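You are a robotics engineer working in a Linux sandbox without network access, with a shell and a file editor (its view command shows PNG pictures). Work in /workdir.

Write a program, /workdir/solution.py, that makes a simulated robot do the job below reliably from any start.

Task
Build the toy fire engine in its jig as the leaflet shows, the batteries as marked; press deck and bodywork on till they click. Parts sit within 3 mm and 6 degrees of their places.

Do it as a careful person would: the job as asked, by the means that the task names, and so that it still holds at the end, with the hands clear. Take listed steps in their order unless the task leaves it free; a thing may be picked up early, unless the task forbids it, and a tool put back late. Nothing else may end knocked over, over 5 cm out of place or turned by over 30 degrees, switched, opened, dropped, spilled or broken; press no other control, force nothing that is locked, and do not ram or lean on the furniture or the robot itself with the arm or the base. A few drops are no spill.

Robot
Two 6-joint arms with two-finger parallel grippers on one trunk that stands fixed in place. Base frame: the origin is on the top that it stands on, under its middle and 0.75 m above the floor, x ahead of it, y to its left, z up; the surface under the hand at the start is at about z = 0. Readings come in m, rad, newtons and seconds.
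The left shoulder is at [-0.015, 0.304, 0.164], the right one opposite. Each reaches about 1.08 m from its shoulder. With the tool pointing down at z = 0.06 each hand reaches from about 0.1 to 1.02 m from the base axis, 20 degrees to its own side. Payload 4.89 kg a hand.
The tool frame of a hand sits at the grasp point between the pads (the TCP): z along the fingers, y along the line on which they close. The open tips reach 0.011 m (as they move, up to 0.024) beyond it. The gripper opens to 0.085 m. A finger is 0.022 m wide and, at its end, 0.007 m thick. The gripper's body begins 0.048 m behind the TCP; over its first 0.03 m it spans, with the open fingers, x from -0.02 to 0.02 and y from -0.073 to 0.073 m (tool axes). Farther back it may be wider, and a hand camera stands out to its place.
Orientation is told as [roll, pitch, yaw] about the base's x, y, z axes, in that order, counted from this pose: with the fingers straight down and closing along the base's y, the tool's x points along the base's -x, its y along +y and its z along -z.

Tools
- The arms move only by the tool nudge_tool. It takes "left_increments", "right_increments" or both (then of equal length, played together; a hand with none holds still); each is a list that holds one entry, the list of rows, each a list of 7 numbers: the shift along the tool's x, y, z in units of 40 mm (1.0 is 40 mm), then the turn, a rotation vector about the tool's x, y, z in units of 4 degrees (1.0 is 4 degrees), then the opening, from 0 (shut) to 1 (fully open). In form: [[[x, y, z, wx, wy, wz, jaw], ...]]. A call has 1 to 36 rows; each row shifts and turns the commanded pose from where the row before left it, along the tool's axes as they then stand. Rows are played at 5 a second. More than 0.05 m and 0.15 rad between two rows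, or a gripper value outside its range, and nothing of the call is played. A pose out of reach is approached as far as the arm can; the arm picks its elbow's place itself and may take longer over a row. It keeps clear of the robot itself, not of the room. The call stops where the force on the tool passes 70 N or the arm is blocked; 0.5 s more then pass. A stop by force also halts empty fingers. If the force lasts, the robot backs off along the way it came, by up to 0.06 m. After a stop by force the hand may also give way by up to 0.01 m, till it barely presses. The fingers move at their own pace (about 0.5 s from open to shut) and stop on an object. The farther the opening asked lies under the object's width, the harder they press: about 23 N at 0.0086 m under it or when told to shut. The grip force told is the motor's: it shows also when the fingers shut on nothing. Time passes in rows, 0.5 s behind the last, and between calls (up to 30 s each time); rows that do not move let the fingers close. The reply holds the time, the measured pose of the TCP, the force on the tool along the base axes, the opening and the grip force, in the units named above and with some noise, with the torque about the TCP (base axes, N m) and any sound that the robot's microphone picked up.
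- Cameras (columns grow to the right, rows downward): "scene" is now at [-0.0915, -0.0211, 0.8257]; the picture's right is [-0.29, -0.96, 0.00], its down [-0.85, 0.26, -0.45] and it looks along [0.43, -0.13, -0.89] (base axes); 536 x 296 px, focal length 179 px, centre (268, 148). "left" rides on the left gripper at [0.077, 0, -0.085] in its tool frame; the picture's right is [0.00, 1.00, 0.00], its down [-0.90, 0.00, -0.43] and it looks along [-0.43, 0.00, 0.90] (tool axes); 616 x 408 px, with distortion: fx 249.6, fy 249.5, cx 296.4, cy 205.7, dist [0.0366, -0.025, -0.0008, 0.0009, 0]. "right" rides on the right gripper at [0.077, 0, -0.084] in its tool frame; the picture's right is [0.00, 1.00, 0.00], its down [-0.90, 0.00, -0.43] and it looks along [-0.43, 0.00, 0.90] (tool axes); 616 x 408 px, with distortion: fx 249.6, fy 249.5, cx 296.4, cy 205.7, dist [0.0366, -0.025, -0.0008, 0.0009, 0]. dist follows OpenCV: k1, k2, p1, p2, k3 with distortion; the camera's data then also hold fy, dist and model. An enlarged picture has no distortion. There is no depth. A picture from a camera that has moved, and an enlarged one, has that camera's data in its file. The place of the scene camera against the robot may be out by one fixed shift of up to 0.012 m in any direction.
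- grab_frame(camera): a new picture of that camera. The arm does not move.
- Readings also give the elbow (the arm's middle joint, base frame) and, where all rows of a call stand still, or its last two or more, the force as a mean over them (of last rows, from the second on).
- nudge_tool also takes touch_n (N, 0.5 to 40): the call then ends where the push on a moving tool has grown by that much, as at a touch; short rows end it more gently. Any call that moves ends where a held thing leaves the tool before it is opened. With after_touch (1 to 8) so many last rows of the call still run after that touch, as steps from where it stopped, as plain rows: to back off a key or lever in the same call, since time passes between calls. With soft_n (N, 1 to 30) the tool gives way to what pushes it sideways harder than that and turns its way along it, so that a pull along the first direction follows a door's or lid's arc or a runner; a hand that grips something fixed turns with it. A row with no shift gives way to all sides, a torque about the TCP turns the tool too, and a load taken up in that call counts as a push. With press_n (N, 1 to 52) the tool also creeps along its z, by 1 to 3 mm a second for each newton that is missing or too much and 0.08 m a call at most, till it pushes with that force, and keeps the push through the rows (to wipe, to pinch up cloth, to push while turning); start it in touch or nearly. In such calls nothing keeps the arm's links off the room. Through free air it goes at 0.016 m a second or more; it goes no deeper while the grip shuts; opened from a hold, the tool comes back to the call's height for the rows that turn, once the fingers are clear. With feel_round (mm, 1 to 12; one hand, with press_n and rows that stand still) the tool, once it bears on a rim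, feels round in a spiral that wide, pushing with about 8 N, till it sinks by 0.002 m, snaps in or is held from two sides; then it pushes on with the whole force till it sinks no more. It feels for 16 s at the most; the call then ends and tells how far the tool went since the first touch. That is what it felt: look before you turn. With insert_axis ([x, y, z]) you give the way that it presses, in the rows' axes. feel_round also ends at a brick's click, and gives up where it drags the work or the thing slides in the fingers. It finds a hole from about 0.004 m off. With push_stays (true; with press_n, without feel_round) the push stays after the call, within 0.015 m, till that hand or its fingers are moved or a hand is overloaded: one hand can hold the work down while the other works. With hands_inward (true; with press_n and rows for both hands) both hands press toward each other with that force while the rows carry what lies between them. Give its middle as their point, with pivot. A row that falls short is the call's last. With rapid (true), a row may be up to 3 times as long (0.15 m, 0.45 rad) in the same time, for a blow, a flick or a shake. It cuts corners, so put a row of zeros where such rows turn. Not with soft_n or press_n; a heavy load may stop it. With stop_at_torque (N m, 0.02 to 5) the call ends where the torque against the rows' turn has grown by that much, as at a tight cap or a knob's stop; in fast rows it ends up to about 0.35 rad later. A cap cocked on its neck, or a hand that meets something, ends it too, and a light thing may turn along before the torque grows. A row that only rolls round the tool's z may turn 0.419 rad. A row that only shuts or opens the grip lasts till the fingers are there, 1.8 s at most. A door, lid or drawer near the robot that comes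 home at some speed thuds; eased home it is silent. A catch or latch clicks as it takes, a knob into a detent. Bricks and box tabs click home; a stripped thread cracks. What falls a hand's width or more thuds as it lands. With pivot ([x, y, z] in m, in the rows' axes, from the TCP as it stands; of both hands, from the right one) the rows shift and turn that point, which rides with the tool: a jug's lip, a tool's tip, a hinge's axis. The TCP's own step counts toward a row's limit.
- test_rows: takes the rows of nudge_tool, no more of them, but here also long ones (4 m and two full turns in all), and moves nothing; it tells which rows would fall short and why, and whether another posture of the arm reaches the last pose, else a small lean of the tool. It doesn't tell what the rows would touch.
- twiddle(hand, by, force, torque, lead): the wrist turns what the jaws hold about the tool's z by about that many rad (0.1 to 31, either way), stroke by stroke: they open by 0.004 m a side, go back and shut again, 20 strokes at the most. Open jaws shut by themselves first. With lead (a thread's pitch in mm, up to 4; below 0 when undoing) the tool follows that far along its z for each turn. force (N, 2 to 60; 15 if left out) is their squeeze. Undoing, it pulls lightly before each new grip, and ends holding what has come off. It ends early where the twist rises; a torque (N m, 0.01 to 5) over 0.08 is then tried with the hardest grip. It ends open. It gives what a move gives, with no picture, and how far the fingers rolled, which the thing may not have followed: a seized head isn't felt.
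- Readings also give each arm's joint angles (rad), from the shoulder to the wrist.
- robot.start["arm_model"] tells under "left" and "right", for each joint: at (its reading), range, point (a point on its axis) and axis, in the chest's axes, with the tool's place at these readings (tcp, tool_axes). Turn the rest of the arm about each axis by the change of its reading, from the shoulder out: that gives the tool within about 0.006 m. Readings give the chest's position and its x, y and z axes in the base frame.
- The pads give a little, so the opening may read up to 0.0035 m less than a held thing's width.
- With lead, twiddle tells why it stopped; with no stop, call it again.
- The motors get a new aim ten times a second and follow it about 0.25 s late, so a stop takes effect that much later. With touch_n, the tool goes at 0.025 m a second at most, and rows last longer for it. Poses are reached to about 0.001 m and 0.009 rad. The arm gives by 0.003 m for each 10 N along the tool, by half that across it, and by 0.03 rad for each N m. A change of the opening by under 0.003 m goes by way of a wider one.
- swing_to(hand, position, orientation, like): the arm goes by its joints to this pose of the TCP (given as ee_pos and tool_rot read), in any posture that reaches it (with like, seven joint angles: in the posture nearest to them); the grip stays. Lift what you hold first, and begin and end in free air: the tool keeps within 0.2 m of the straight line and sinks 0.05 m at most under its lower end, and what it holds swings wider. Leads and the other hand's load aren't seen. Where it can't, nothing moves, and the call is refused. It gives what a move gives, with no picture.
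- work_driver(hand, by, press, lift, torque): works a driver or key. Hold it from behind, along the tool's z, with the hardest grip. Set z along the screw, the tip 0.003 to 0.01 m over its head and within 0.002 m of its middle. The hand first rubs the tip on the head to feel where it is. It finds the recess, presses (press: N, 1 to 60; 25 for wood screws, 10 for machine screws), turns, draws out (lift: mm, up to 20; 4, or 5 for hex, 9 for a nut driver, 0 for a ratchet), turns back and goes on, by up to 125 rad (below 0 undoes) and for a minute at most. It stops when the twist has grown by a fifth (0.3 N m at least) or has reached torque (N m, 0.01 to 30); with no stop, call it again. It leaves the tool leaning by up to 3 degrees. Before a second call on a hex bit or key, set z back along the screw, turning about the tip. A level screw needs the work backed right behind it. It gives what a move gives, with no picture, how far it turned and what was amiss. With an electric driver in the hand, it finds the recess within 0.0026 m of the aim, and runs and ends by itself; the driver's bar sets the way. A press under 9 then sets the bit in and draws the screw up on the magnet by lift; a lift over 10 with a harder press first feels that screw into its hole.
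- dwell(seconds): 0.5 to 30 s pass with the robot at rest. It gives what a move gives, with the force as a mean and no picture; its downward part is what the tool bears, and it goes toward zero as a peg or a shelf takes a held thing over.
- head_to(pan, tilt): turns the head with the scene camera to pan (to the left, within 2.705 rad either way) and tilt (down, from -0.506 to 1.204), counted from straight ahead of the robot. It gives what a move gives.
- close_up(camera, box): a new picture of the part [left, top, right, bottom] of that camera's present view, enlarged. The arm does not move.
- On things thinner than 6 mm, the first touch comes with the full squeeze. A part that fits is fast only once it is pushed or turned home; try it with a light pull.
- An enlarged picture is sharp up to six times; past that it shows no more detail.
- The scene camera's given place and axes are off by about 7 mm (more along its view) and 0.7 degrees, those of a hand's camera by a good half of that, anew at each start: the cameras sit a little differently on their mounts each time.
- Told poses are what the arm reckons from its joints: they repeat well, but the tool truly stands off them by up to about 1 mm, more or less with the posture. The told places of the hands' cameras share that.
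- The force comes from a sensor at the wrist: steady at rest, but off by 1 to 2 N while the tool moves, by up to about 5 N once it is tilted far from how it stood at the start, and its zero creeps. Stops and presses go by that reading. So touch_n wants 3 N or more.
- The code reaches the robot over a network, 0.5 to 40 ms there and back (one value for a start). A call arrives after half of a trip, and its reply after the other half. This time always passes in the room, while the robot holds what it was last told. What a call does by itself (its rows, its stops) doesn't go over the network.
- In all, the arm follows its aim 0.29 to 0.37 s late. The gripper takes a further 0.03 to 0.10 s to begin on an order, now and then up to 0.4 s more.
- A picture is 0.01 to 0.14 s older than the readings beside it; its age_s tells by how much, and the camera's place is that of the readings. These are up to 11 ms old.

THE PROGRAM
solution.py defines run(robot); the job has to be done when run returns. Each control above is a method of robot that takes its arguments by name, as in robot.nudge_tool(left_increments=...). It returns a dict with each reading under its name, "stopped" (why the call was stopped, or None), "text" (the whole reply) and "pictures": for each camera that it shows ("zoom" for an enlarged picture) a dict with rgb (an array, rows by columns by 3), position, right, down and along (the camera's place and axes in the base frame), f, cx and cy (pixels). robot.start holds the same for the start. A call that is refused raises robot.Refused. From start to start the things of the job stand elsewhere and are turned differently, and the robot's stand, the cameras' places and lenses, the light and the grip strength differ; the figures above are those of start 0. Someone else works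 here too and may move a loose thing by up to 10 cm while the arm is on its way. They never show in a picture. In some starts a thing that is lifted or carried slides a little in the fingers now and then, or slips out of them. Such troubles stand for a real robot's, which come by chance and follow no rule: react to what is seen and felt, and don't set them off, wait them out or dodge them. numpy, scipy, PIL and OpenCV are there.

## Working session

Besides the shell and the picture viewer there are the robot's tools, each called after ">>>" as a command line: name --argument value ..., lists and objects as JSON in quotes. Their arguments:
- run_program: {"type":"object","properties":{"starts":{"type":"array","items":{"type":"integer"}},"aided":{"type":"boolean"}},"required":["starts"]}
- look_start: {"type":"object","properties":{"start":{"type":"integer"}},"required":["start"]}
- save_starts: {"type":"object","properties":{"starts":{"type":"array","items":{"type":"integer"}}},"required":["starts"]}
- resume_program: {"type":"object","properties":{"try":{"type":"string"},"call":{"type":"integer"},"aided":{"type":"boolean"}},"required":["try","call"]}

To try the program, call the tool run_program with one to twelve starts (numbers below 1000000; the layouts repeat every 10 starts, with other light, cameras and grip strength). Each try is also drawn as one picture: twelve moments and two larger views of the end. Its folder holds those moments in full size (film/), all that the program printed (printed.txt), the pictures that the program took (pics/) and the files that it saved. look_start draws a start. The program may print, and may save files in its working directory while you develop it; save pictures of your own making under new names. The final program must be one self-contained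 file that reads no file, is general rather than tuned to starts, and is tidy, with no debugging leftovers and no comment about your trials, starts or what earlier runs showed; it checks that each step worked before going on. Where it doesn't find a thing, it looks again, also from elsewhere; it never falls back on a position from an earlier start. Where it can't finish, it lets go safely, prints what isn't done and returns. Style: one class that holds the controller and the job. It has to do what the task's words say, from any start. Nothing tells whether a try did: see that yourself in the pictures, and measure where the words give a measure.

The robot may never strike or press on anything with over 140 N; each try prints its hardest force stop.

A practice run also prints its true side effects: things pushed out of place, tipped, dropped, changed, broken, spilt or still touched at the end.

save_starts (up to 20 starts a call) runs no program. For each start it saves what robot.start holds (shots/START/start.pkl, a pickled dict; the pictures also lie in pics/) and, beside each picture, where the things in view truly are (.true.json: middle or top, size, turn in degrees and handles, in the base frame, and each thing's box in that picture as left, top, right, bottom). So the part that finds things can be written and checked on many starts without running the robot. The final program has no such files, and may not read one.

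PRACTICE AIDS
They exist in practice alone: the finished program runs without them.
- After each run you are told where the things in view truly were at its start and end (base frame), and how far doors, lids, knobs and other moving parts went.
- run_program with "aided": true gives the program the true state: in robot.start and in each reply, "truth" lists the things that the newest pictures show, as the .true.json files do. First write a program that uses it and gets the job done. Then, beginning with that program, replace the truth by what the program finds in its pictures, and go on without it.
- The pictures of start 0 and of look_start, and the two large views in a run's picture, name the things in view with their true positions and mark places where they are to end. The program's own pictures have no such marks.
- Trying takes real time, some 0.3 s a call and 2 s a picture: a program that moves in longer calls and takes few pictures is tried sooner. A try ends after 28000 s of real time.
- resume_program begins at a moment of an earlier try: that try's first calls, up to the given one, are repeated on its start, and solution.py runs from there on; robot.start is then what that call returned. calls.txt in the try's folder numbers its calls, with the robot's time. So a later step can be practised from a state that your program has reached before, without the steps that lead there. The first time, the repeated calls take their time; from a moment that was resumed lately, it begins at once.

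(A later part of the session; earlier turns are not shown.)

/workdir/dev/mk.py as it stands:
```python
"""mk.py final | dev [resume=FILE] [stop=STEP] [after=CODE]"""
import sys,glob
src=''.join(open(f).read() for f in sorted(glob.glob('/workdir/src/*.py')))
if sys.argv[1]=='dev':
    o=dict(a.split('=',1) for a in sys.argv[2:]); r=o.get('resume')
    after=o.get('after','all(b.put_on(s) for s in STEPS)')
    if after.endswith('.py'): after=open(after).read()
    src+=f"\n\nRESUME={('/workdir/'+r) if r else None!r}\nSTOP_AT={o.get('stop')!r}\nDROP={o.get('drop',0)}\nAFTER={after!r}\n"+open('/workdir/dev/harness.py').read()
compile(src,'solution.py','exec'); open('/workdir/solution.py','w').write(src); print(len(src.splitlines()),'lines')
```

```bash
cd /workdir && ls runs/023_start120/state_* runs/023_start120/search_*; cat runs/023_start120/printed.txt; grep -n "==\|DROP" runs/023_start120/log.txt | tail -20; cat src/e_arm.py
```

```text
runs/023_start120/search_090.pkl
runs/023_start120/search_210.pkl
runs/023_start120/search_326.pkl
runs/023_start120/search_350.pkl
runs/023_start120/search_408.pkl
runs/023_start120/search_432.pkl
runs/023_start120/search_468.pkl
runs/023_start120/search_492.pkl
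runs/023_start120/state_035.pkl
runs/023_start120/state_048.pkl
runs/023_start120/state_070.pkl
runs/023_start120/state_121.pkl
runs/023_start120/state_143.pkl
runs/023_start120/state_165.pkl
runs/023_start120/state_190.pkl
runs/023_start120/state_242.pkl
runs/023_start120/state_283.pkl
runs/023_start120/state_306.pkl
runs/023_start120/state_381.pkl
slid chassis 59 [0.3, -0.2, 0.0] [0.0, 0.0, -0.0]
DROP rear axle 9/13 call 80
found axle 90 (385.4,-187.4,0.0 y90.7) up [0.0, 0.0, 1.0] err [-0.0, 0.0, 0.0] yaw 91.0 tilt 61
slid rear axle 110 [-0.3, -0.1, -6.6] [-0.4, -0.0, 0.2]
found battery 210 (476.1,-157.3,4.7 y0.9) up [-0.17, 0.0, 0.98] err [-0.0, 0.0, -1.0] yaw 1.0 tilt 46
carry failed battery 220 ng left the tool; the commanded pose is 
slid gearbox 270 [1.6, -0.0, -6.9] [0.0, -2.9, -0.3]
DROP left reel 10/12 call 316
NOT found reel 326 [([0.466, -0.288, 0.01], 0), ([0.417, -0.098, 0.013], 90)]
NOT found reel 350 [([0.466, -0.288, 0.01], 0), ([0.417, -0.098, 0.013], 90)]
survey 381
NOT found reel 408 [([0.289, -0.169, 0.062], 0), ([0.417, -0.098, 0.013], 90)]
NOT found reel 432 [([0.289, -0.169, 0.062], 0), ([0.417, -0.098, 0.013], 90)]
pick failed reel 441
survey 441
NOT found reel 468 [([0.289, -0.169, 0.062], 0), ([0.417, -0.098, 0.013], 90)]
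NOT found reel 492 [([0.289, -0.169, 0.062], 0), ([0.417, -0.098, 0.013], 90)]
pick failed reel 501
Not put on: right reel, seat, tank, cab, turntable, lightbar, ladder
calls 503 t 696.3 wall 691
49:== prepare (call 35, t 43, wall 73)
63:== chassis (call 48, t 87, wall 104)
97:== rear axle (call 70, t 119, wall 134)
109:DROP rear axle 9/13 call 80
155:== middle axle (call 121, t 182, wall 194)
185:== front axle (call 143, t 204, wall 214)
215:== left battery (call 165, t 233, wall 236)
250:== right battery (call 190, t 262, wall 261)
307:== gearbox (call 242, t 333, wall 320)
360:== deck (call 283, t 407, wall 374)
393:== left reel (call 306, t 440, wall 409)
404:DROP left reel 10/12 call 316
467:== right reel (call 381, t 529, wall 492)


# ---------------------------------------------------------------- the robot's build

SIDE = dict(left=1, right=-1)
DOWN = pose(turn=(0, PI, 0))
CAMERA = pose((.0767, 0, -.085), (0, -.445, 0)) @ flat(yaw=PI / 2)
JAW, RELEASE = 85, 5     # the full opening, and by how much more than its width a part is let go (mm)
PAD = 4                  # how far behind the fingertips a part is held (mm)
SHORT = 1.2 * MM         # how far above its place a part may be let go
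LIMB = .062              # the room that the arm's links need round their middle lines


def other(hand):
    return 'left' if hand == 'right' else 'right'


def base_of(hand):
    return np.array([.06, .42 * SIDE[hand], 0])


def fingertip(width):
    """How far (mm) the tips reach beyond the TCP at this opening (mm)."""
    return np.sqrt(57 ** 2 - (width / 2 - 5.5) ** 2) - 32.6


@lru_cache(None)
def gripper(width):
    """The hand in its tool frame, at an opening in whole mm."""
    tip, half = fingertip(width), width / 2

    def slab(x, *outline):
        return np.array([(s * x, y, z) for s in (1, -1) for y, z in outline], float)

    finger = [block(-11, 11, half, half + 7.5, tip - 37.5, tip),
              slab(8, (half + 7, tip - 5), (half + 14.5, tip - 11), (half + 14.5, tip - 45), (half + 7, tip - 45)),
              slab(14, (half + 4, tip - 40), (half + 16, tip - 38), (half + 32, tip - 52), (half + 31, tip - 64),
                   (73, -80), (66, -95), (30, -85)),
              slab(20, (half + 1, tip - 47), (half + 8, tip - 41), (half + 14, tip - 48), (19, -84), (6, -80))]
    body = [block(-20, 20, -22, 22, -78, -52), lathe(0, 0, [(38, -145), (38, -90), (30, -62)], sides=12),
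            lathe(0, 0, [(45, -300), (45, -145)], sides=12)]
    return shape((BLACK, [half for solid in finger for half in mirrored(solid, y=True)] + body),
                 (DARK, [block(38, 100, -25, 25, -125, -95)]))


def under_tips(width):
    """What the fingertips have come down on, in the tool frame, at this opening (mm)."""
    tip = fingertip(width)
    return shape((GREY, mirrored(block(-11, 11, width / 2, width / 2 + 7.5, tip, tip + 9), y=True)))


def grips(width, tips, xs=(0,), ys=(0,), yaws=(0,), lean=50, cost=0.):
    """Ways to hold a part, the best first, as the tool's pose in its frame. The fingertips come down to the
    height tips (mm), and the hand may lean (degrees)."""
    def hold(x, y, yaw, tilt):
        pads = flat(x * MM, y * MM, (tips + PAD * np.cos(tilt) + 11 * abs(np.sin(tilt))) * MM, yaw)
        return pads @ pose(turn=(0, tilt, 0)) @ DOWN @ flat(z=(PAD - fingertip(width)) * MM)

    return [Record(width=width, lean=abs(tilt), hold=hold(x, y, *np.radians([yaw + flip, tilt])),
                   cost=cost + .4 * rank + (tilt / 10) ** 2 * .35 + .4 * bool(tilt))
            for rank, x in enumerate(xs) for y in ys for yaw in yaws for flip in (0, 180)
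            for tilt in range(-lean, lean + 1, 10)]


# The grips that leave the fingers room where the part is put on.
GRIPS = dict(
    chassis=grips(56, 1.5, xs=(8, 28, -32, 46, -55)), axle=grips(14, 32.5, ys=(36, -36), lean=0),
    battery=grips(14, 4.3, xs=(0, 3, -3), lean=30), gearbox=grips(25.6, 8, xs=(-5, -25, 8)),
    deck=grips(56, 3, xs=(5, 28, 50)),
    reel=grips(26, 1.5, yaws=(90,)), seat=grips(40, 1.5) + grips(22, 1.5, yaws=(90,), cost=1),
    tank=grips(56, 20, xs=(0, 25, -20)), cab=grips(56, 26),
    turntable=grips(38, 1.5) + grips(38, 1.5, yaws=(45, 90, 135), cost=.4),
    lightbar=grips(14, 1.5, yaws=(90,)) + grips(44, 1.5, cost=.3), ladder=grips(26, 1.5, xs=(-40, -64, -15, 10)))

# Further ones, to fetch a part out of a tight spot.
SPARE_GRIPS = dict(
    chassis=grips(56, 1.5, xs=(75, -80, 115, -115), cost=3),
    axle=grips(43.4, 15, ys=(36, -36), yaws=(90,), lean=0, cost=1) + grips(11.2, 17, yaws=(90,), lean=0, cost=2),
    battery=grips(14, 5.3, xs=(16, -16), lean=30, cost=1) + grips(50, 3, yaws=(90,), lean=30, cost=2),
    gearbox=grips(25.6, 13, xs=(-5, -45), cost=1) + grips(19.6, 10, xs=(45,), cost=2),
    deck=grips(56, 11, xs=(5, -35, 50, -75, 85, -115, 115), cost=2), reel=grips(26, 10, cost=1),
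    seat=grips(40, 7, cost=1) + grips(7, 20, xs=(-7.5,), yaws=(90,), cost=2),
    tank=grips(56, 34, xs=(0, 30, -30, 58, -58), cost=1), cab=grips(62, 30, yaws=(90,), cost=1) + grips(56, 42, cost=1),
    turntable=grips(38, 7, yaws=(0, 45, 90, 135), cost=1), lightbar=grips(14, 7, ys=(0, 14, -14), yaws=(90,), cost=1),
    ladder=grips(26, 5, xs=(-10, 30, -70, 70), cost=2))


def pinches(width, across, *centres, depths=(6, 1, -3), yaws=(0,)):
    """Ways to hold a part between two faces from any side: the pads close along that axis of it, and the tips
    reach so deep beyond one of these points (mm)."""
    axis = dict(x=flat(yaw=PI / 2), y=flat(), z=pose(turn=(PI / 2, 0, 0)))[across]
    return [Record(width=width, cost=4 + .7 * rank, hold=flat(*np.multiply(centre, MM), np.radians(yaw)) @ axis
                   @ pose(turn=(0, angle, 0)) @ flat(yaw=flip) @ flat(z=(depth - fingertip(width)) * MM))
            for centre in centres for yaw in yaws for angle in np.arange(36) * PI / 18 for flip in (0, PI)
            for rank, depth in enumerate(depths)]


# Those for a part that has fallen over, or that lies out of reach of the others.
PINCHES = dict(
    chassis=pinches(56, 'y', (120, 0, 4), (-120, 0, 4)) + pinches(8.8, 'z', (10, 26, 4.4), (10, -26, 4.4), depths=(5,)),
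    axle=(pinches(43.4, 'x', (0, 36, 21.7), (0, -36, 21.7), depths=(6,))
          + pinches(14, 'y', (0, 36, 21.7), (0, -36, 21.7), depths=(-11,))),
    battery=pinches(14, 'y', (0, 0, 7)),
    gearbox=(pinches(25.6, 'y', (-48, 0, 10)) + pinches(19.6, 'y', (48, 0, 10))
             + pinches(21.4, 'z', (0, 5, 10.7), (0, -5, 10.7), depths=(4, 0))),
    deck=pinches(56, 'y', (115, 0, 10), (-115, 0, 10)) + pinches(21, 'z', (0, 18, 10.5), (0, -18, 10.5), depths=(4,)),
    reel=pinches(26, 'y', (0, 0, 9.8)), seat=pinches(40, 'y', (-2, 0, 10)) + pinches(22, 'x', (0, 0, 9)),
    tank=pinches(56, 'y', (50, 0, 22), (-50, 0, 22)) + pinches(44, 'z', (0, 16, 22), (0, -16, 22), depths=(4,)),
    cab=pinches(56, 'y', (0, 0, 26), depths=(-6,)) + pinches(62, 'x', (0, 0, 22), depths=(-6,)),
    turntable=pinches(38, 'y', (0, 0, 7), yaws=range(0, 180, 20)),
    lightbar=pinches(44, 'y', (0, 0, 7), depths=(3, 0, -2)) + pinches(14, 'x', (0, 0, 7)),
    ladder=pinches(26, 'y', (-72, 0, 6), (72, 0, 6)) + pinches(12, 'z', (-45, 9, 6), (-45, -9, 6), depths=(4, 1)))


def above_mat(tool, *widths):
    return all(moved(tool, gripper(round(width)).corners)[:, 2].min() > .7 * MM for width in widths)


def least_tilt(body, hold, width):
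    """A part's pose on the mat, as nearly upright as the hand that holds it so can put it; None if it cannot."""
    axis, lean = np.cross(hold[:3, 2], (0, 0, -1)) + 1e-9, np.arccos(np.clip(-hold[2, 2], -1, 1))
    for steepest in np.radians([70, 60, 50, 40]):
        lie = pose(turn=axis / norm(axis) * max(lean - steepest, 0))
        corner = body.corners[np.argmin(moved(lie, body.corners)[:, 2])]
        lie = shifted(lie, corner * (1, 1, 0) - moved(lie, corner))
        if above_mat(lie @ hold, width, width + RELEASE):
            return lie
    return None


def column(radius, z0, z1, x=0, y=0):
    return lathe(x, y, [(radius, z0), (radius, z1)], sides=16)


MAST = shape((DARK, [column(54, 0, 100, -5), block(-70, 30, -40, 40, 100, 800)]))
WALL = shape((GREY, [block(730, 800, -1500, 1500, 0, 1500)]))      # the hands never work beyond the bench's back
MAST_AXIS = np.array([[(-.02, 0, 0)], [(-.02, 0, .8)]])
FOOT = shape((DARK, [column(76, 0, 25), column(63, 25, 230)]))
SHOULDER = shape((DARK, [column(62, 0, 210)]))
UPPER_ARM, FOREARM = (shape((GREY, [column(radius, -radius, length + radius)]))
                      for radius, length in ((62, 425), (50, 392)))


def posture(hand, tools):
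    """How the arm stands for each of these tool poses, with its elbow up."""
    top = base_of(hand) + (0, 0, .164)
    wrist = tools[:, :3, 3] - .242 * tools[:, :3, 2] - top
    radius = norm(wrist[:, :2], axis=1)
    heading = np.arctan2(wrist[:, 1], wrist[:, 0]) + SIDE[hand] * np.arcsin(np.minimum(.134 / radius, 1))
    ahead = np.column_stack([np.cos(heading), np.sin(heading), 0 * heading])
    across = np.cross((0, 0, 1), ahead)
    link = np.cross(tools[:, :3, 2], across)
    link /= norm(link, axis=1)[:, None]
    out, up = ((wrist - .1 * link) * ahead).sum(1), (wrist - .1 * link)[:, 2]
    span = np.hypot(out, up)
    lift = np.arctan2(up, out) + np.arccos(np.clip((.425 ** 2 - .392 ** 2 + span ** 2) / (.85 * span), -1, 1))
    elbow = top + .425 * (np.cos(lift)[:, None] * ahead + np.outer(np.sin(lift), (0, 0, 1)))
    inward = -.138 * SIDE[hand] * across
    return Record(heading=heading, radius=radius, span=span, lift=lift, top=top, inward=inward, elbow=elbow,
                  wrist=top + out[:, None] * ahead + np.outer(up, (0, 0, 1)),
                  roll=np.arctan2(-(link * tools[:, :3, 1]).sum(1), -(link * tools[:, :3, 0]).sum(1)))


def to_segment(points, a, b):
    """Distances from the points (n x k x 3) to one segment for each n."""
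    a, b = np.broadcast_arrays(a, b)
    way, points = (b - a)[:, None], points - a[:, None]
    along = np.clip((points * way).sum(-1) / (way * way).sum(-1), 0, 1)
    return norm(points - along[..., None] * way, axis=-1)


def arm_allows(hand, tools, width=None, load=None):
    """Whether the arm reaches all the poses and stays off the robot itself, with the hand so far open (mm) and
    with these points (tool frame) as its load."""
    tools = np.array(tools)
    arm = posture(hand, tools)
    if not ((arm.radius > .16) & (arm.span > .155) & (arm.span < .8) & (arm.lift < 3.1)
            & (np.abs(arm.roll) < 2.98) & (np.abs(arm.heading) < 2.9)).all():
        return False
    if width is None:
        return True
    shoulder, points = arm.top + arm.inward, gripper(round(width)).outline[::7]
    own, mast = [(base_of(hand)[None], arm.top), (arm.top, shoulder), (shoulder, arm.elbow + arm.inward)], MAST_AXIS
    tests = [(points, .09, own), (points, .091, [mast]), (CAMERA[None, :3, 3], .1, [(arm.elbow, arm.wrist)]),
             *([] if load is None else [(load[::3], .074, own)])]
    return all(to_segment(swept(tools, points).reshape(len(tools), -1, 3), *link).min() > room
               for points, room, links in tests for link in links)


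def limbs_clear(hand, tools, scene):
    """Whether the arm's links and the rim of its shoulder stay off the bench and the scene at these tool poses."""
    tools = np.array(tools)
    arm = posture(hand, tools)
    chain = [arm.top + 1.15 * arm.inward, arm.elbow + arm.inward, arm.elbow, arm.wrist, arm.wrist + arm.inward,
             tools[:, :3, 3] - .242 * tools[:, :3, 2]]
    points = np.concatenate([np.linspace(a, b, 7).reshape(-1, 3) for a, b in zip(chain, chain[1:])])
    rim = np.concatenate([arm.top + 1.42 * arm.inward + np.cross(arm.inward, (0, 0, .326 * np.sin(angle)))
                          - (0, 0, .045 * np.cos(angle)) for angle in np.linspace(-1.2, 1.2, 9)])
    return points[:, 2].min() > LIMB and gap(points, scene, LIMB) >= LIMB and gap(rim, scene, .02) >= .02


def laid_along(a, b):
    """A pose at a whose z axis points at b."""
    way = (b - a) / norm(b - a)
    axis = np.cross((0, 0, 1), way) + 1e-9
    return pose(a, axis / norm(axis) * np.arccos(way[2]))


def arm_scene(hand, tool, width):
    """The whole arm as a scene of (shape, pose)."""
    arm = posture(hand, tool[None])
    inward, elbow = arm.inward[0], arm.elbow[0]
    return [(FOOT, pose(base_of(hand))), (SHOULDER, laid_along(arm.top, arm.top + inward)),
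            (UPPER_ARM, laid_along(arm.top + inward, elbow + inward)), (FOREARM, laid_along(elbow, arm.wrist[0])),
            (gripper(round(width)), tool)]


def aside(hand, bearing):
    """A pose for the idle hand, high up and so far round its base to the outer side."""
    return pose(base_of(hand)) @ flat(yaw=bearing * SIDE[hand]) @ flat(.42, 0, .36) @ DOWN


def viewpoint(target, distance, yaw, slant=0., toward=0.):
    """The tool's pose whose camera looks at the target, its sight slanted from the vertical to the heading toward."""
    tilt = pose(turn=(slant * np.sin(toward), -slant * np.cos(toward), 0))
    return pose(target) @ tilt @ flat(z=distance, yaw=yaw + PI / 2) @ pose(turn=(PI, 0, 0)) @ inv(CAMERA)


# ---------------------------------------------------------------- paths (lists of tool poses, one for each row)

def line(a, b, step=.04, turn=.13):
    """The poses after a, up to b."""
    count = int(max(norm((b - a)[:3, 3]) / step, norm(turn_of(inv(a) @ b)) / turn)) + 1
    return [between(a, b, (k + 1) / count) for k in range(count)]


def leg(a, b):
    return line(a, b, .03) if norm(a - b) > 1e-4 else []


def raised(tool, height):
    return shifted(tool, (0, 0, height))


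def backed(tool, height):
    """The tool drawn up by this height, in the plane of its pads."""
    way = (0, 0, 1) - tool[2, 1] * tool[:3, 1]
    return shifted(tool, way * height / max(way[2], .5))


def swing(hand, a, b, radius):
    """From a to b, straight where that keeps the radius from the arm's base, and never rolling through its stop."""
    base, arm = base_of(hand), posture(hand, np.array([a, b]))
    ends = np.array([a[:3, 3], b[:3, 3]]) - base
    bearing, far = np.arctan2(ends[:, 1], ends[:, 0]), norm(ends[:, :2], axis=1)
    yaw = arm.heading + arm.roll + wrap(np.array([yaw_of(a), yaw_of(b)]) - arm.heading - arm.roll)
    tilts = [flat(yaw=-turn) @ shifted(end, -end[:3, 3]) for turn, end in zip(yaw, (a, b))]
    u = np.linspace(0, 1, 400)
    arc = min(abs(bearing[1] - bearing[0]), 2.8) / PI
    chord = np.sinc(arc) / ((1 - u) * np.sinc((1 - u) * arc) / far[0] + u * np.sinc(u * arc) / far[1])
    angle = np.interp(u, (0, 1), bearing)
    xy = np.maximum(chord, radius)[:, None] * np.column_stack([np.cos(angle), np.sin(angle)])
    bend = turn_of(inv(tilts[0]) @ tilts[1])
    effort = np.maximum(np.hypot(norm(np.diff(xy, axis=0), axis=1), (ends[1, 2] - ends[0, 2]) / 399) / .044,
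                        (abs(yaw[1] - yaw[0]) + norm(bend)) / 399 / .135)
    effort = np.concatenate([[0], np.cumsum(effort + 1e-9)])
    path = [flat(np.interp(v, u, xy[:, 0]) + base[0], np.interp(v, u, xy[:, 1]) + base[1],
                 np.interp(v, (0, 1), ends[:, 2]), np.interp(v, (0, 1), yaw)) @ tilts[0] @ pose(turn=bend * v)
            for v in np.interp(np.linspace(0, effort[-1], int(effort[-1]) + 2), effort, u)]
    return leg(a, path[0]) + path[1:] + leg(path[-1], b)


def swept(tools, points):
    tools = np.array(tools)
    return (points @ tools[:, :3, :3].transpose(0, 2, 1) + tools[:, None, :3, 3]).reshape(-1, 3)


def shaft_gap(tool, width, height, scene):
    """The room round the hand as it comes down to this pose from that height above it."""
    points = gripper(round(width)).outline
    least = gap(moved(tool, points), scene, 6 * MM)
    return least and gap(swept([backed(tool, z) for z in np.arange(0, height, .008) + .008], points), scene, least)


def route(hand, start, goal, scene, width, load=None, sag=0.):
    """A path up, over and down that keeps the hand, so far open (mm), and the points of its load (tool frame),
    which may sag so far, clear of the scene; None if there is none."""
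    points = gripper(round(width)).outline
    points = points if load is None else np.concatenate([points, load, load - sag * goal[2, :3]])
    below = max(tool[2, 3] - moved(tool, points)[:, 2].min() for tool in (start, goal))
    for margin, height in itertools.product((10 * MM, 3 * MM), (.07, .1, .135, .2)):
        a, b = (raised(tool, max(height + below - tool[2, 3], 0)) for tool in (start, goal))
        for radius, front in ((0, 0), (.27, 0), (.33, 0), (0, .23), (.39, 0), (.33, .23)):
            c, d = (shifted(tool, (max(front - tool[0, 3], 0) * (front and abs(tool[1, 3]) < .3), 0, 0))
                    for tool in (a, b))
            up, over, down = leg(start, a), leg(a, c) + swing(hand, c, d, radius) + leg(d, b), leg(b, goal)
            checked = up[1:] + over + down
            if not (arm_allows(hand, checked, width, load) and limbs_clear(hand, checked, scene)):
                continue
            halves = [shifted(q, (p - q)[:3, 3] / 2) for p, q in zip([a, *over], over)]
            if gap(swept(over + halves, points), scene, margin) >= margin:
                return up + up[-1:] + over + (over[-1:] + down if down else [])
    return None
```

```bash
cd /workdir && python dev/mk.py dev resume=runs/023_start120/state_381.pkl stop=seat
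```

```text
2004 lines
```

>>> resume_program --try "023_start120" --call 381 --aided true

```text
start 120: the program ran to its end; ended at 830 s after 168 calls; force stops 0; side effects: none; picture: runs/024_start120/film.png
truly, at the start (base frame, m): chassis middle [0.155, 0.008, 0.015], turned 69.0 degrees; wheel axle middle [0.243, 0.228, 0.022], turned -3.0 degrees; wheel axle middle [0.35, 0.201, 0.022], turned -94.0 degrees; wheel axle middle [0.387, -0.299, 0.022], turned 50.0 degrees; drive gearbox middle [0.09, -0.241, 0.011], turned -31.0 degrees; penlight battery middle [0.447, -0.113, 0.012], turned 1.0 degrees; penlight battery middle [0.449, -0.159, 0.012], turned 1.0 degrees; bench seat middle [0.425, -0.448, 0.017], turned 2.0 degrees; hose reel middle [0.466, -0.288, 0.01], turned -73.0 degrees; hose reel middle [0.283, -0.052, 0.01], turned 94.0 degrees; deck middle [0.154, -0.565, 0.018], turned -4.0 degrees; cab middle [0.395, -0.755, 0.029], turned 7.0 degrees; light bar middle [0.515, -0.542, 0.008], turned -149.0 degrees; tank body middle [0.365, -0.592, 0.029], turned 88.0 degrees; turntable middle [0.456, -0.381, 0.012], turned -90.0 degrees; ladder middle [0.45, -0.59, 0.006], turned -98.0 degrees
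truly, at the end (base frame, m): chassis middle [0.275, -0.281, 0.037], turned -90.0 degrees; wheel axle middle [0.275, -0.381, 0.034], turned -90.0 degrees; wheel axle middle [0.275, -0.167, 0.034], turned -90.0 degrees; wheel axle middle [0.275, -0.238, 0.034], turned 90.0 degrees; bench seat middle [0.425, -0.448, 0.017], turned 2.0 degrees; hose reel middle [0.289, -0.17, 0.062], turned -73.0 degrees; hose reel middle [0.26, -0.17, 0.062], turned -39.0 degrees; deck middle [0.275, -0.284, 0.049], turned -90.0 degrees; cab middle [0.395, -0.755, 0.029], turned 7.0 degrees; light bar middle [0.515, -0.542, 0.008], turned -149.0 degrees; tank body middle [0.365, -0.592, 0.029], turned 88.0 degrees; turntable middle [0.456, -0.381, 0.012], turned -90.0 degrees; ladder middle [0.45, -0.59, 0.006], turned -98.0 degrees; battery rest middle [0.448, -0.137, 0.004], turned -89.0 degrees; wheel rest middle [0.365, 0.055, 0.005], turned -90.0 degrees; leaflet middle [0.617, -0.271, 0.133], turned -88.0 degrees
survey 381
found reel 408 (417.4,-88.6,13.0 y88.9) up [1.0, 0.0, 0.0] err [-0.0, 0.0, -0.0] yaw 179.0 tilt 90
pick failed reel 417
relay reel fallen True 430
found reel 450 (495.6,-191.7,13.0 y148.1) up [1.0, -0.0, 0.0] err [0.0, 1.0, -0.0] yaw -122.0 tilt 90
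carry failed reel 460 ng left the tool; the commanded pose is 
pick failed reel 460
relay reel fallen True 460
pick failed reel 460
relay reel fallen True 460
found reel 485 (399.6,-53.4,13.0 y-155.0) up [-0.0, 1.0, 0.0] err [0.0, 1.0, -0.0] yaw -84.0 tilt 90
carry failed reel 494 ng left the tool; the commanded pose is 
relay reel fallen True 494
found reel 518 (310.4,-78.8,0.1 y-177.9) up [-0.0, -0.0, 1.0] err [2.0, -0.0, 0.0] yaw -37.0 tilt 0
relay reel fallen True 527
calls 549 t 830.2 wall 264
```

```bash
cd /workdir; grep -v "^   fit\|rec " runs/024_start120/log.txt | sed -n 30,150p | cut -c1-260
```

```text
  identify reel []
410 t569.5 nudge r 9  (449.3,-62.4,96.4 y0.1) F [-1.3, 0.7, -0.2] w85.2 g0 
411 close_up right
413 t572.1 nudge r 9  (411.0,-97.8,109.6 y-0.0) F [-0.3, -0.4, -1.2] w85.2 g0 
414 close_up right
416 t576.0 nudge r 14  (418.9,-102.7,108.9 y86.5) F [-0.7, 0.2, -0.9] w85.2 g0 
417 close_up right
found reel 408 (417.4,-88.6,13.0 y88.9) up [1.0, 0.0, 0.0] err [-0.0, 0.0, -0.0] yaw 179.0 tilt 90
pick failed reel 417
  PICK reel right cost 8.2 lean 30 room 2.3 at (417.4,-88.6,13.0 y88.9) goal (384.0,-126.0,0.1 y90.0) tilt 0 w 26
419 t586.7 nudge r 7  (417.0,-111.2,96.7 y89.0) F [1.5, -0.2, 0.4] w41.6 g0 
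420 close_up right
   TRUE loose reel [0.1, 0.5, 0.1] yaw -89.9 tilt 90
422 t588.0 nudge r 2  (417.1,-111.5,60.9 y89.0) F [1.6, -0.2, -0.3] w41.6 g0 
423 t589.8 nudge r 2 {'touch_n': 4} (417.6,-111.6,36.3 y89.0) F [1.2, -0.5, 0.6] w41.6 g0 
424 t590.9 nudge r 1  (417.6,-111.6,36.2 y89.0) F [1.1, -0.6, 1.0] w28.8 g0 
425 t592.0 nudge r 1  (417.6,-111.6,36.1 y89.0) F [0.9, -0.3, 1.0] w26.0 g29 
427 t597.1 nudge r 22  (383.9,-103.2,37.7 y90.1) F [-1.5, 0.3, -0.6] w26.0 g28 
428 t599.6 nudge r 11 {'touch_n': 4} (384.0,-103.1,24.4 y90.1) F [-2.0, 0.8, 0.3] w26.0 g28 stopped in row 9 (right hand): TOUCH
429 t600.6 nudge r 1  (384.0,-103.1,24.4 y90.1) F [-1.9, 1.0, -0.7] w30.8 g0 
430 t601.9 nudge r 3  (384.0,-102.8,84.3 y90.1) F [-1.9, 1.2, -0.4] w30.8 g0 
relay reel fallen True 430
  PICK reel right cost 0.1 lean 0 room 6.0 at (384.0,-126.0,0.1 y90.0) goal (259.9,-170.1,52.0 y-89.8) tilt 0 w 26
432 t607.7 nudge r 24  (383.8,-125.9,94.4 y-0.0) F [-0.1, 0.3, -0.5] w41.6 g0 
433 close_up right
   TRUE loose reel [0.7, -0.0, -0.1] yaw -12.0 tilt 0
435 t609.0 nudge r 2  (384.0,-126.4,52.4 y-0.0) F [0.1, -0.5, 0.4] w41.6 g0 
436 t610.9 nudge r 2 {'touch_n': 4} (383.5,-125.8,25.5 y-0.0) F [-0.1, 0.2, -0.6] w41.6 g0 
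437 t612.0 nudge r 1  (383.5,-125.8,25.5 y-0.0) F [-0.3, 0.0, -0.2] w28.8 g0 
438 t613.1 nudge r 1  (383.5,-125.8,25.6 y-0.0) F [-0.5, 0.0, 0.0] w25.6 g28 
440 t616.0 nudge r 13  (259.6,-170.2,119.2 y-0.0) F [-0.7, -0.3, 0.0] w15.6 g0 stopped in row 12 (right hand): the held thing left the tool; the commanded pose is now the measured one
441 t617.1 nudge r 2  (259.8,-170.4,159.9 y-0.0) F [-0.2, 0.2, -0.4] w15.6 g0 
443 t619.1 nudge r 6  (293.6,-270.1,270.9 y0.1) F [0.0, 0.6, -0.3] w85.2 g0 
444 grab_frame right
446 t621.3 nudge r 6  (203.0,-170.0,270.5 y0.1) F [0.2, 0.2, -0.8] w85.2 g0 
447 grab_frame right
449 t623.5 nudge r 6  (292.9,-70.3,270.3 y-0.0) F [-0.1, 0.1, 0.3] w85.2 g0 
450 grab_frame right
  identify reel ['(505.8,-197.3,-0.0 y-0.0)']
452 t628.1 nudge r 9  (501.0,-197.6,106.3 y0.1) F [-0.8, 0.0, -0.6] w85.2 g0 
453 close_up right
455 t640.9 nudge r 36  (473.4,-161.8,205.4 y179.9) F [-0.7, 0.4, -0.1] w85.2 g0 
456 t642.8 nudge r 6  (473.5,-162.8,93.5 y180.0) F [-0.9, 0.1, -0.9] w85.2 g0 
457 close_up right
459 t647.4 nudge r 19  (511.3,-196.6,106.0 y179.9) F [0.1, -0.6, 0.3] w85.2 g0 
460 close_up right
found reel 450 (495.6,-191.7,13.0 y148.1) up [1.0, -0.0, 0.0] err [0.0, 1.0, -0.0] yaw -122.0 tilt 90
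carry failed reel 460 ng left the tool; the commanded pose is 
  PICK reel right cost 16.3 lean 31 room 2.2 at (495.6,-191.7,13.0 y148.1) goal (456.0,-223.7,6.5 y90.0) tilt 30 w 26
pick failed reel 460
relay reel fallen True 460
  PICK reel right cost 17.8 lean 30 room 1.8 at (495.6,-191.7,13.0 y148.1) goal (456.0,-225.0,8.4 y90.0) tilt 40 w 26
pick failed reel 460
relay reel fallen True 460
  PICK reel left cost 19.0 lean 30 room 1.8 at (495.6,-191.7,13.0 y148.1) goal (456.0,-225.0,8.4 y90.0) tilt 40 w 26
461 t679.9 nudge r 36  (73.1,-810.0,315.9 y-41.9) F [0.4, -0.6, 0.2] w85.2 g0 
462 t683.2 nudge r 13  (-248.7,-704.0,360.9 y-137.4) F [-0.2, -0.5, -0.2] w85.2 g0 
464 t692.1 nudge l 36  (423.4,-123.1,106.2 y-30.4) F [-0.1, 0.6, 0.8] w42.0 g0 
465 t694.2 nudge l 7  (475.3,-240.8,101.2 y-32.0) F [0.0, 0.5, 0.6] w42.0 g0 
466 close_up left
   TRUE loose reel [-0.0, -1.6, 1.0] yaw 89.9 tilt 90
468 t695.4 nudge l 2  (483.9,-224.4,69.7 y-31.7) F [0.5, 0.3, 0.8] w42.0 g0 
469 t698.0 nudge l 3 {'touch_n': 4} (495.2,-206.9,33.4 y-31.7) F [0.8, 0.2, 0.6] w42.0 g0 
470 t699.1 nudge l 1  (495.2,-206.9,33.3 y-31.7) F [0.6, 0.5, 0.7] w28.8 g0 
471 t700.2 nudge l 1  (495.2,-206.9,33.2 y-31.7) F [0.6, -0.1, 0.4] w25.6 g28 
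473 t702.3 nudge l 25  (490.3,-208.6,114.8 y-37.9) F [0.1, 0.5, 0.7] w16.0 g0 stopped in row 8 (left hand): the held thing left the tool; the commanded pose is now the measured one
474 t703.4 nudge l 2  (490.5,-208.2,154.4 y-37.4) F [0.6, 0.4, 0.4] w16.0 g0 
475 t711.3 nudge l 36  (-178.0,657.6,355.8 y134.4) F [0.7, 0.6, 0.1] w16.0 g0 
476 t712.4 nudge l 2  (-255.9,698.1,360.3 y137.9) F [1.4, 0.3, 0.2] w16.0 g0 
478 t719.1 nudge r 30  (531.9,-300.7,274.6 y0.2) F [0.0, 0.1, 0.0] w85.2 g0 
479 grab_frame right
481 t721.3 nudge r 6  (442.7,-202.7,270.2 y-0.2) F [-0.2, 0.3, -0.4] w85.2 g0 
482 grab_frame right
484 t723.5 nudge r 6  (531.9,-103.0,270.7 y-0.2) F [-0.2, 0.0, -0.5] w85.2 g0 
485 grab_frame right
  identify reel []
487 t728.0 nudge r 7  (394.0,-81.5,102.3 y2.4) F [1.2, 0.5, -0.3] w85.2 g0 
488 close_up right
490 t730.2 nudge r 7  (394.7,-28.7,101.9 y-2.4) F [-0.8, 0.1, -0.2] w85.2 g0 
491 close_up right
493 t733.9 nudge r 14  (416.4,-61.9,101.9 y-88.4) F [0.2, 0.7, 0.5] w85.2 g0 
494 close_up right
found reel 485 (399.6,-53.4,13.0 y-155.0) up [-0.0, 1.0, 0.0] err [0.0, 1.0, -0.0] yaw -84.0 tilt 90
carry failed reel 494 ng left the tool; the commanded pose is 
relay reel fallen True 494
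  PICK reel left cost 11.5 lean 30 room 2.3 at (399.6,-53.4,13.0 y-155.0) goal (311.8,-78.1,2.3 y-150.0) tilt 10 w 26
495 t749.2 nudge r 28  (-249.9,-703.6,359.4 y-137.6) F [-0.3, -0.2, 0.2] w85.2 g0 
497 t757.1 nudge l 36  (325.5,370.5,157.5 y-100.3) F [0.7, 0.5, 0.8] w42.0 g0 
498 t761.2 nudge l 17  (377.2,-55.7,95.4 y-173.1) F [0.0, 0.5, 0.7] w42.0 g0 
499 close_up left
   TRUE loose reel [-0.3, 0.1, -0.2] yaw 71.0 tilt 90
501 t762.4 nudge l 2  (376.8,-55.6,60.8 y-173.1) F [0.2, 0.6, 0.8] w42.0 g0 
502 t764.3 nudge l 2 {'touch_n': 4} (376.7,-55.5,36.2 y-173.1) F [0.6, 0.3, 1.3] w42.0 g0 
503 t765.4 nudge l 1  (376.7,-55.5,36.1 y-173.1) F [0.7, -0.1, 0.6] w28.8 g0 
504 t766.5 nudge l 1  (376.7,-55.5,36.2 y-173.1) F [0.3, 0.1, 1.2] w25.6 g29 
506 t772.0 nudge l 24  (328.9,-68.8,42.4 y-150.0) F [1.1, 0.6, 0.0] w25.6 g29 
507 t774.4 nudge l 10 {'touch_n': 4} (329.3,-68.8,28.6 y-150.0) F [0.9, 1.2, 0.7] w25.6 g28 stopped in row 10 (left hand): TOUCH
508 t775.5 nudge l 1  (329.2,-68.8,28.6 y-150.0) F [0.9, 1.1, 0.2] w30.8 g0 
509 t776.8 nudge l 3  (328.9,-68.8,88.8 y-150.0) F [0.7, 1.1, -0.4] w30.8 g0 
511 t784.0 nudge l 32  (341.7,-179.3,270.1 y-0.0) F [0.8, 1.1, -0.4] w85.2 g0 
512 grab_frame left
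514 t786.2 nudge l 6  (252.1,-79.6,269.7 y0.1) F [1.3, 0.5, -0.4] w85.2 g0 
515 grab_frame left
517 t788.4 nudge l 6  (342.1,21.0,269.9 y0.1) F [0.3, 0.6, -0.5] w85.2 g0 
518 grab_frame left
  identify reel ['(310.3,-78.7,0.0 y-0.0)']
520 t792.8 nudge l 7  (316.9,-53.1,102.6 y-2.4) F [0.6, 1.2, 0.2] w85.2 g0 
521 close_up left
523 t795.1 nudge l 7  (316.9,-105.2,102.2 y2.4) F [0.8, 1.0, -0.4] w85.2 g0 
524 close_up left
526 t799.0 nudge l 14  (338.8,-72.8,101.0 y88.2) F [0.3, 0.7, -0.1] w85.2 g0 
527 close_up left
found reel 518 (310.4,-78.8,0.1 y-177.9) up [-0.0, -0.0, 1.0] err [2.0, -0.0, 0.0] yaw -37.0 tilt 0
relay reel fallen True 527
  PICK reel left cost 0.2 lean 0 room 6.0 at (310.4,-78.8,0.1 y-177.9) goal (259.9,-170.1,52.0 y-89.8) tilt 0 w 26
529 t809.8 nudge l 18  (310.4,-78.6,93.9 y2.1) F [0.7, 0.9, 0.5] w42.0 g0 
530 close_up left
   TRUE loose reel [-1.9, 0.1, 0.0] yaw -39.1 tilt 0
532 t811.1 nudge l 2  (309.5,-78.7,52.4 y2.1) F [0.7, 0.7, 0.7] w42.0 g0 
533 t813.0 nudge l 2 {'touch_n': 4} (310.1,-78.8,25.6 y2.1) F [0.6, 0.8, 0.4] w42.0 g0 
534 t814.1 nudge l 1  (310.1,-78.8,25.5 y2.1) F [0.8, 1.1, 0.6] w28.8 g0 
```

```bash
cd /workdir && rm -rf src_bak5 && cp -r src src_bak5 && python dev/mk.py final && python -m pyflakes solution.py 2>&1 | head; cat src/c_vision.py
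```

```text
1863 lines
python3.13: No module named pyflakes


# ---------------------------------------------------------------- fitting shapes to pictures

def tone(rgb):
    """Brightness and two hues on a log scale, so that steps do not depend on exposure or colour cast."""
    mix = np.array([[.33, 1.4, 0], [.34, -1.4, -.7], [.33, 0, .7]], np.float32)
    return np.log(np.asarray(rgb, np.float32) + 16) @ mix


def as_view(picture, mount=np.eye(4), hidden_by=()):
    """A picture without distortion and its camera's pose; mount corrects the pose that the robot tells."""
    rgb, f = np.asarray(picture['rgb']), picture['f']
    centre = np.array([picture['cx'], picture['cy']]) - .5
    if picture.get('dist') is not None:
        lens, pinhole = (np.array([[f, 0, centre[0]], [0, fy, centre[1]], [0, 0, 1]])
                         for fy in (picture.get('fy', f), f))
        maps = cv2.initUndistortRectifyMap(lens, np.array(picture['dist']), None, pinhole, rgb.shape[1::-1],
                                           cv2.CV_32FC1)
        rgb = cv2.remap(rgb, *maps, cv2.INTER_LINEAR, borderMode=cv2.BORDER_REPLICATE)
    u, _, v = np.linalg.svd(np.array([picture['right'], picture['down'], picture['along']]).T)
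    told = pose(picture['position'])
    told[:3, :3] = u @ v
    return Record(rgb=rgb, tone=cv2.GaussianBlur(tone(rgb), (0, 0), .7), f=f, centre=centre, told=told,
                  size=np.array(rgb.shape[1::-1]), camera=told @ mount, hidden_by=list(hidden_by))


def coarser(view, place, pixel):
    """The view shrunk till a pixel spans so many mm at place; never enlarged."""
    scale = norm(place[:3, 3] - view.camera[:3, 3]) / view.f / (pixel * MM)
    if scale > .9:
        return view
    small = cv2.resize(view.rgb, None, fx=scale, fy=scale, interpolation=cv2.INTER_AREA)
    return Record(**dict(vars(view), rgb=small, tone=cv2.GaussianBlur(tone(small), (0, 0), .6), f=view.f * scale,
                         centre=(view.centre + .5) * scale - .5, size=np.array(small.shape[1::-1])))


def project(view, points):
    seen = moved(inv(view.camera), points)
    return view.f * seen[..., :2] / np.maximum(seen[..., 2:], 1e-3) + view.centre


def in_frame(view, pixels, border=3):
    return ((pixels >= border) & (pixels <= view.size - 1 - border)).all(-1)


def cast(view, scene, pixels):
    """Depth and expected colour at these pixels, in a scene of (shape, pose) on the mat."""
    rays = np.column_stack([(pixels - view.centre) / view.f, np.ones(len(pixels))])
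    depth = np.full(len(rays), np.inf)
    colour = np.tile(np.array(MAT, float), (len(rays), 1))
    for body, place in scene:
        local = inv(place) @ view.camera
        way = rays @ local[:3, :3].T
        for solid in body.solids:
            seen = (solid.corners - local[:3, 3]) @ local[:3, :3]
            seen = seen[:, :2] / np.maximum(seen[:, 2:], 1e-3)
            near = np.flatnonzero(((rays[:, :2] >= seen.min(0)) & (rays[:, :2] <= seen.max(0))).all(1))
            if not len(near):
                continue
            normals = solid.planes[:, :3]
            slope = way[near] @ normals.T + 1e-12
            t = -(normals @ local[:3, 3] + solid.planes[:, 3]) / slope
            entry = np.where(slope < 0, t, -1)
            face, entry = entry.argmax(1), entry.max(1)
            hit = (entry > 0) & (entry < np.where(slope > 0, t, np.inf).min(1)) & (entry < depth[near])
            depth[near[hit]] = entry[hit]
            shade = .55 + .45 * np.clip(normals[face[hit]] @ place[2, :3], -.3, 1)
            colour[near[hit]] = np.outer(shade, solid.colour)
    return depth, colour


def visible_edges(view, body, place, others=(), spacing=4.):
    """Points on the edges that the camera should see, each with its direction and its expected colour step."""
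    a, b = body.edges.transpose(1, 0, 2)
    facing = np.einsum('ekj,ej->ek', body.flanks, moved(inv(place), view.camera[:3, 3]) - a) > 0
    sharp = body.flanks.prod(1).sum(1) < .92
    a, b = body.edges[(facing[:, 0] != facing[:, 1]) | (sharp & facing.all(1))].transpose(1, 0, 2)
    span = project(view, moved(place, b)) - project(view, moved(place, a))
    length = norm(span, axis=1) + 1e-9
    count = np.clip(np.round(length / spacing), 1, 300).astype(int)
    of = np.repeat(np.arange(len(a)), count)
    along = (np.arange(len(of)) - (np.cumsum(count) - count)[of] + .5) / count[of]
    points = a[of] + (b - a)[of] * along[:, None]
    pixels = project(view, moved(place, points))
    depth = moved(inv(view.camera) @ place, points)[:, 2]
    inside = (depth > .03) & in_frame(view, pixels)
    of, points, pixels, depth = of[inside], points[inside], pixels[inside], depth[inside]
    across = (span / length[:, None])[of] @ QUARTER
    nearest, colour = cast(view, [(body, place), *others],
                           np.concatenate([pixels + k * across for k in (-.8, 0, .8)]))
    nearest = np.minimum(nearest.reshape(3, -1)[1], cast(view, view.hidden_by, pixels)[0])
    colour = tone(colour).reshape(3, -1, 3)
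    step = colour[2] - colour[0]
    contrast = norm(step, axis=1)
    weight = np.minimum(1, length / count / spacing)[of] * np.minimum(1, contrast / .5)
    keep = (nearest > depth - .3 * MM) & (contrast > .15)
    ways = np.array([(1, 1, 1), (-.8, .8, .8)])[:1 + (body.solids[0].colour == GLOSS), None]
    return Record(points=points[keep], across=across[keep], weight=weight[keep],
                  steps=ways * step[keep] / contrast[keep, None])


def edge_profiles(view, edges, place, reach):
    """How strongly the picture steps as expected, at each whole pixel from -reach to reach across the edges."""
    line = (project(view, moved(place, edges.points))[:, None]
            + np.arange(-reach - 1, reach + 2)[:, None] * edges.across[:, None])
    total = sum(cv2.remap(view.tone, (line + k * edges.across[:, None] @ QUARTER).astype(np.float32), None,
                          cv2.INTER_LINEAR, borderMode=cv2.BORDER_REPLICATE) for k in (-1.5, 0, 1.5))
    return np.einsum('nkc,snc->snk', total[:, 2:] - total[:, :-2], edges.steps).max(0) / 3


def edge_offsets(view, edges, place, reach):
    """For each edge point, how far off (pixels) the matching step lies and how clear it is (0 to 1)."""
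    g = edge_profiles(view, edges, place, reach + 1)
    offsets = np.arange(-reach, reach + 1)
    left, mid, right = g[:, :-2], g[:, 1:-1], g[:, 2:]
    clear = np.where((mid >= left) & (mid > right) & (mid > .04), mid / (np.abs(mid) + .15), 0)
    at = np.arange(len(g)), (clear * np.exp(-(offsets / reach) ** 2)).argmax(1)
    fraction = .5 * (left - right)[at] / np.minimum((left - 2 * mid + right)[at], -1e-6)
    return offsets[at[1]] + np.clip(fraction, -1, 1), clear[at]


def edge_slopes(view, edges, place, frame):
    """Pixels that each edge point moves across its edge, for a shift along or a turn about the frame's axes."""
    seen, frame = moved(inv(view.camera) @ place, edges.points), inv(view.camera) @ frame
    g = np.column_stack([edges.across, -(edges.across * seen[:, :2]).sum(1) / seen[:, 2]]) * view.f / seen[:, 2:]
    return np.hstack([g @ frame[:3, :3], np.cross(seen - frame[:3, 3], g) @ frame[:3, :3]])


def search(view, body, place, spans, others=(), pivot=np.eye(4)):
    """The best pose on a grid round place; spans are its half sizes along and about the pivot's axes."""
    view = coarser(view, place, 1.)
    edges = visible_edges(view, body, place, others)
    if len(edges.weight) < 8:
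        return place
    slopes = edge_slopes(view, edges, place, place @ pivot)
    travel = np.abs(slopes).max(0) * spans
    steps = np.array(list(itertools.product(*[span * np.linspace(-1, 1, 2 * min(int(pixels / 1.5), 10) + 1)
                                              if pixels >= 1.5 else [0.] for span, pixels in zip(spans, travel)])))
    reach = int(travel.sum()) + 2
    g = np.maximum(edge_profiles(view, edges, place, reach), 0)
    g = cv2.blur(g / (g + .15), (3, 1)) * edges.weight[:, None]
    score = sum(row[np.round(steps @ slope).astype(int) + reach] for row, slope in zip(g, slopes))
    return place @ pivot @ twist(steps[np.argmax(score)]) @ inv(pivot)


def robust_step(slopes, offsets, weight, reach, spread, so_far):
    """Least squares that ignores stray edges and keeps within the spread of where the fit began."""
    step, stiff = np.zeros(len(spread)), np.diag(1 / (np.array(spread, float) + 1e-7) ** 2)
    for _ in range(5):
        w = weight / (1 + ((offsets - slopes @ step) / (.6 * reach)) ** 2) ** 2
        step = np.linalg.solve(slopes.T @ (slopes * w[:, None]) + 4 * stiff,
                               slopes.T @ (w * offsets) - 4 * stiff @ so_far)
    return step


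def fit(views, body, place, spread, others=(), pivot=np.eye(4), pixels=(1., .5, .25)):
    """The pose refined from coarse to fine, and the share of its edges that the pictures bear out."""
    so_far, shares = np.zeros(6), []
    for pixel in pixels:
        levels = [coarser(view, place, pixel) for view in views]
        levels = [(level, visible_edges(level, body, place, others)) for level in levels]
        levels = [(level, edges) for level, edges in levels if len(edges.weight) >= 8]
        if not levels:
            return place, 0.
        for reach in (3, 2, 2):
            found = [(*edge_offsets(level, edges, place, reach), edge_slopes(level, edges, place, place @ pivot),
                      edges.weight) for level, edges in levels]
            offsets, clear, slopes, weight = map(np.concatenate, zip(*found))
            step = robust_step(slopes, offsets, weight * clear, reach, spread, so_far)
            so_far += step
            place = place @ pivot @ twist(step) @ inv(pivot)
        shares.append(np.average(clear * np.exp(-(offsets - slopes @ step) ** 2 / 2), weights=weight))
    return place, float(np.mean(shares))


def share_in_sight(view, body, place):
    points = moved(place, body.outline)
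    pixels = project(view, points)
    clear = cast(view, view.hidden_by, pixels)[0] > moved(inv(view.camera), points)[:, 2]
    return np.mean(in_frame(view, pixels) & clear)


def solve_mount(seen, jig, doubt):
    """The camera's error on its mount and the jig's pose, from (told camera pose, jig as that camera saw it)."""
    def misfit(x):
        errors = [inv(jig @ flat(*x[6:8], 0, x[8])) @ told @ twist(x[:6]) @ local for told, local in seen]
        return np.concatenate([*[np.append(e[:3, 3] / (.5 * MM), turn_of(e) / (.015, .002, .001)) for e in errors],
                               x[:3] / .005, x[3:6] / .004, x[6:] / doubt])

    x = least_squares(misfit, np.zeros(9), x_scale=.01).x
    return twist(x[:6]), jig @ flat(*x[6:8], 0, x[8])
```

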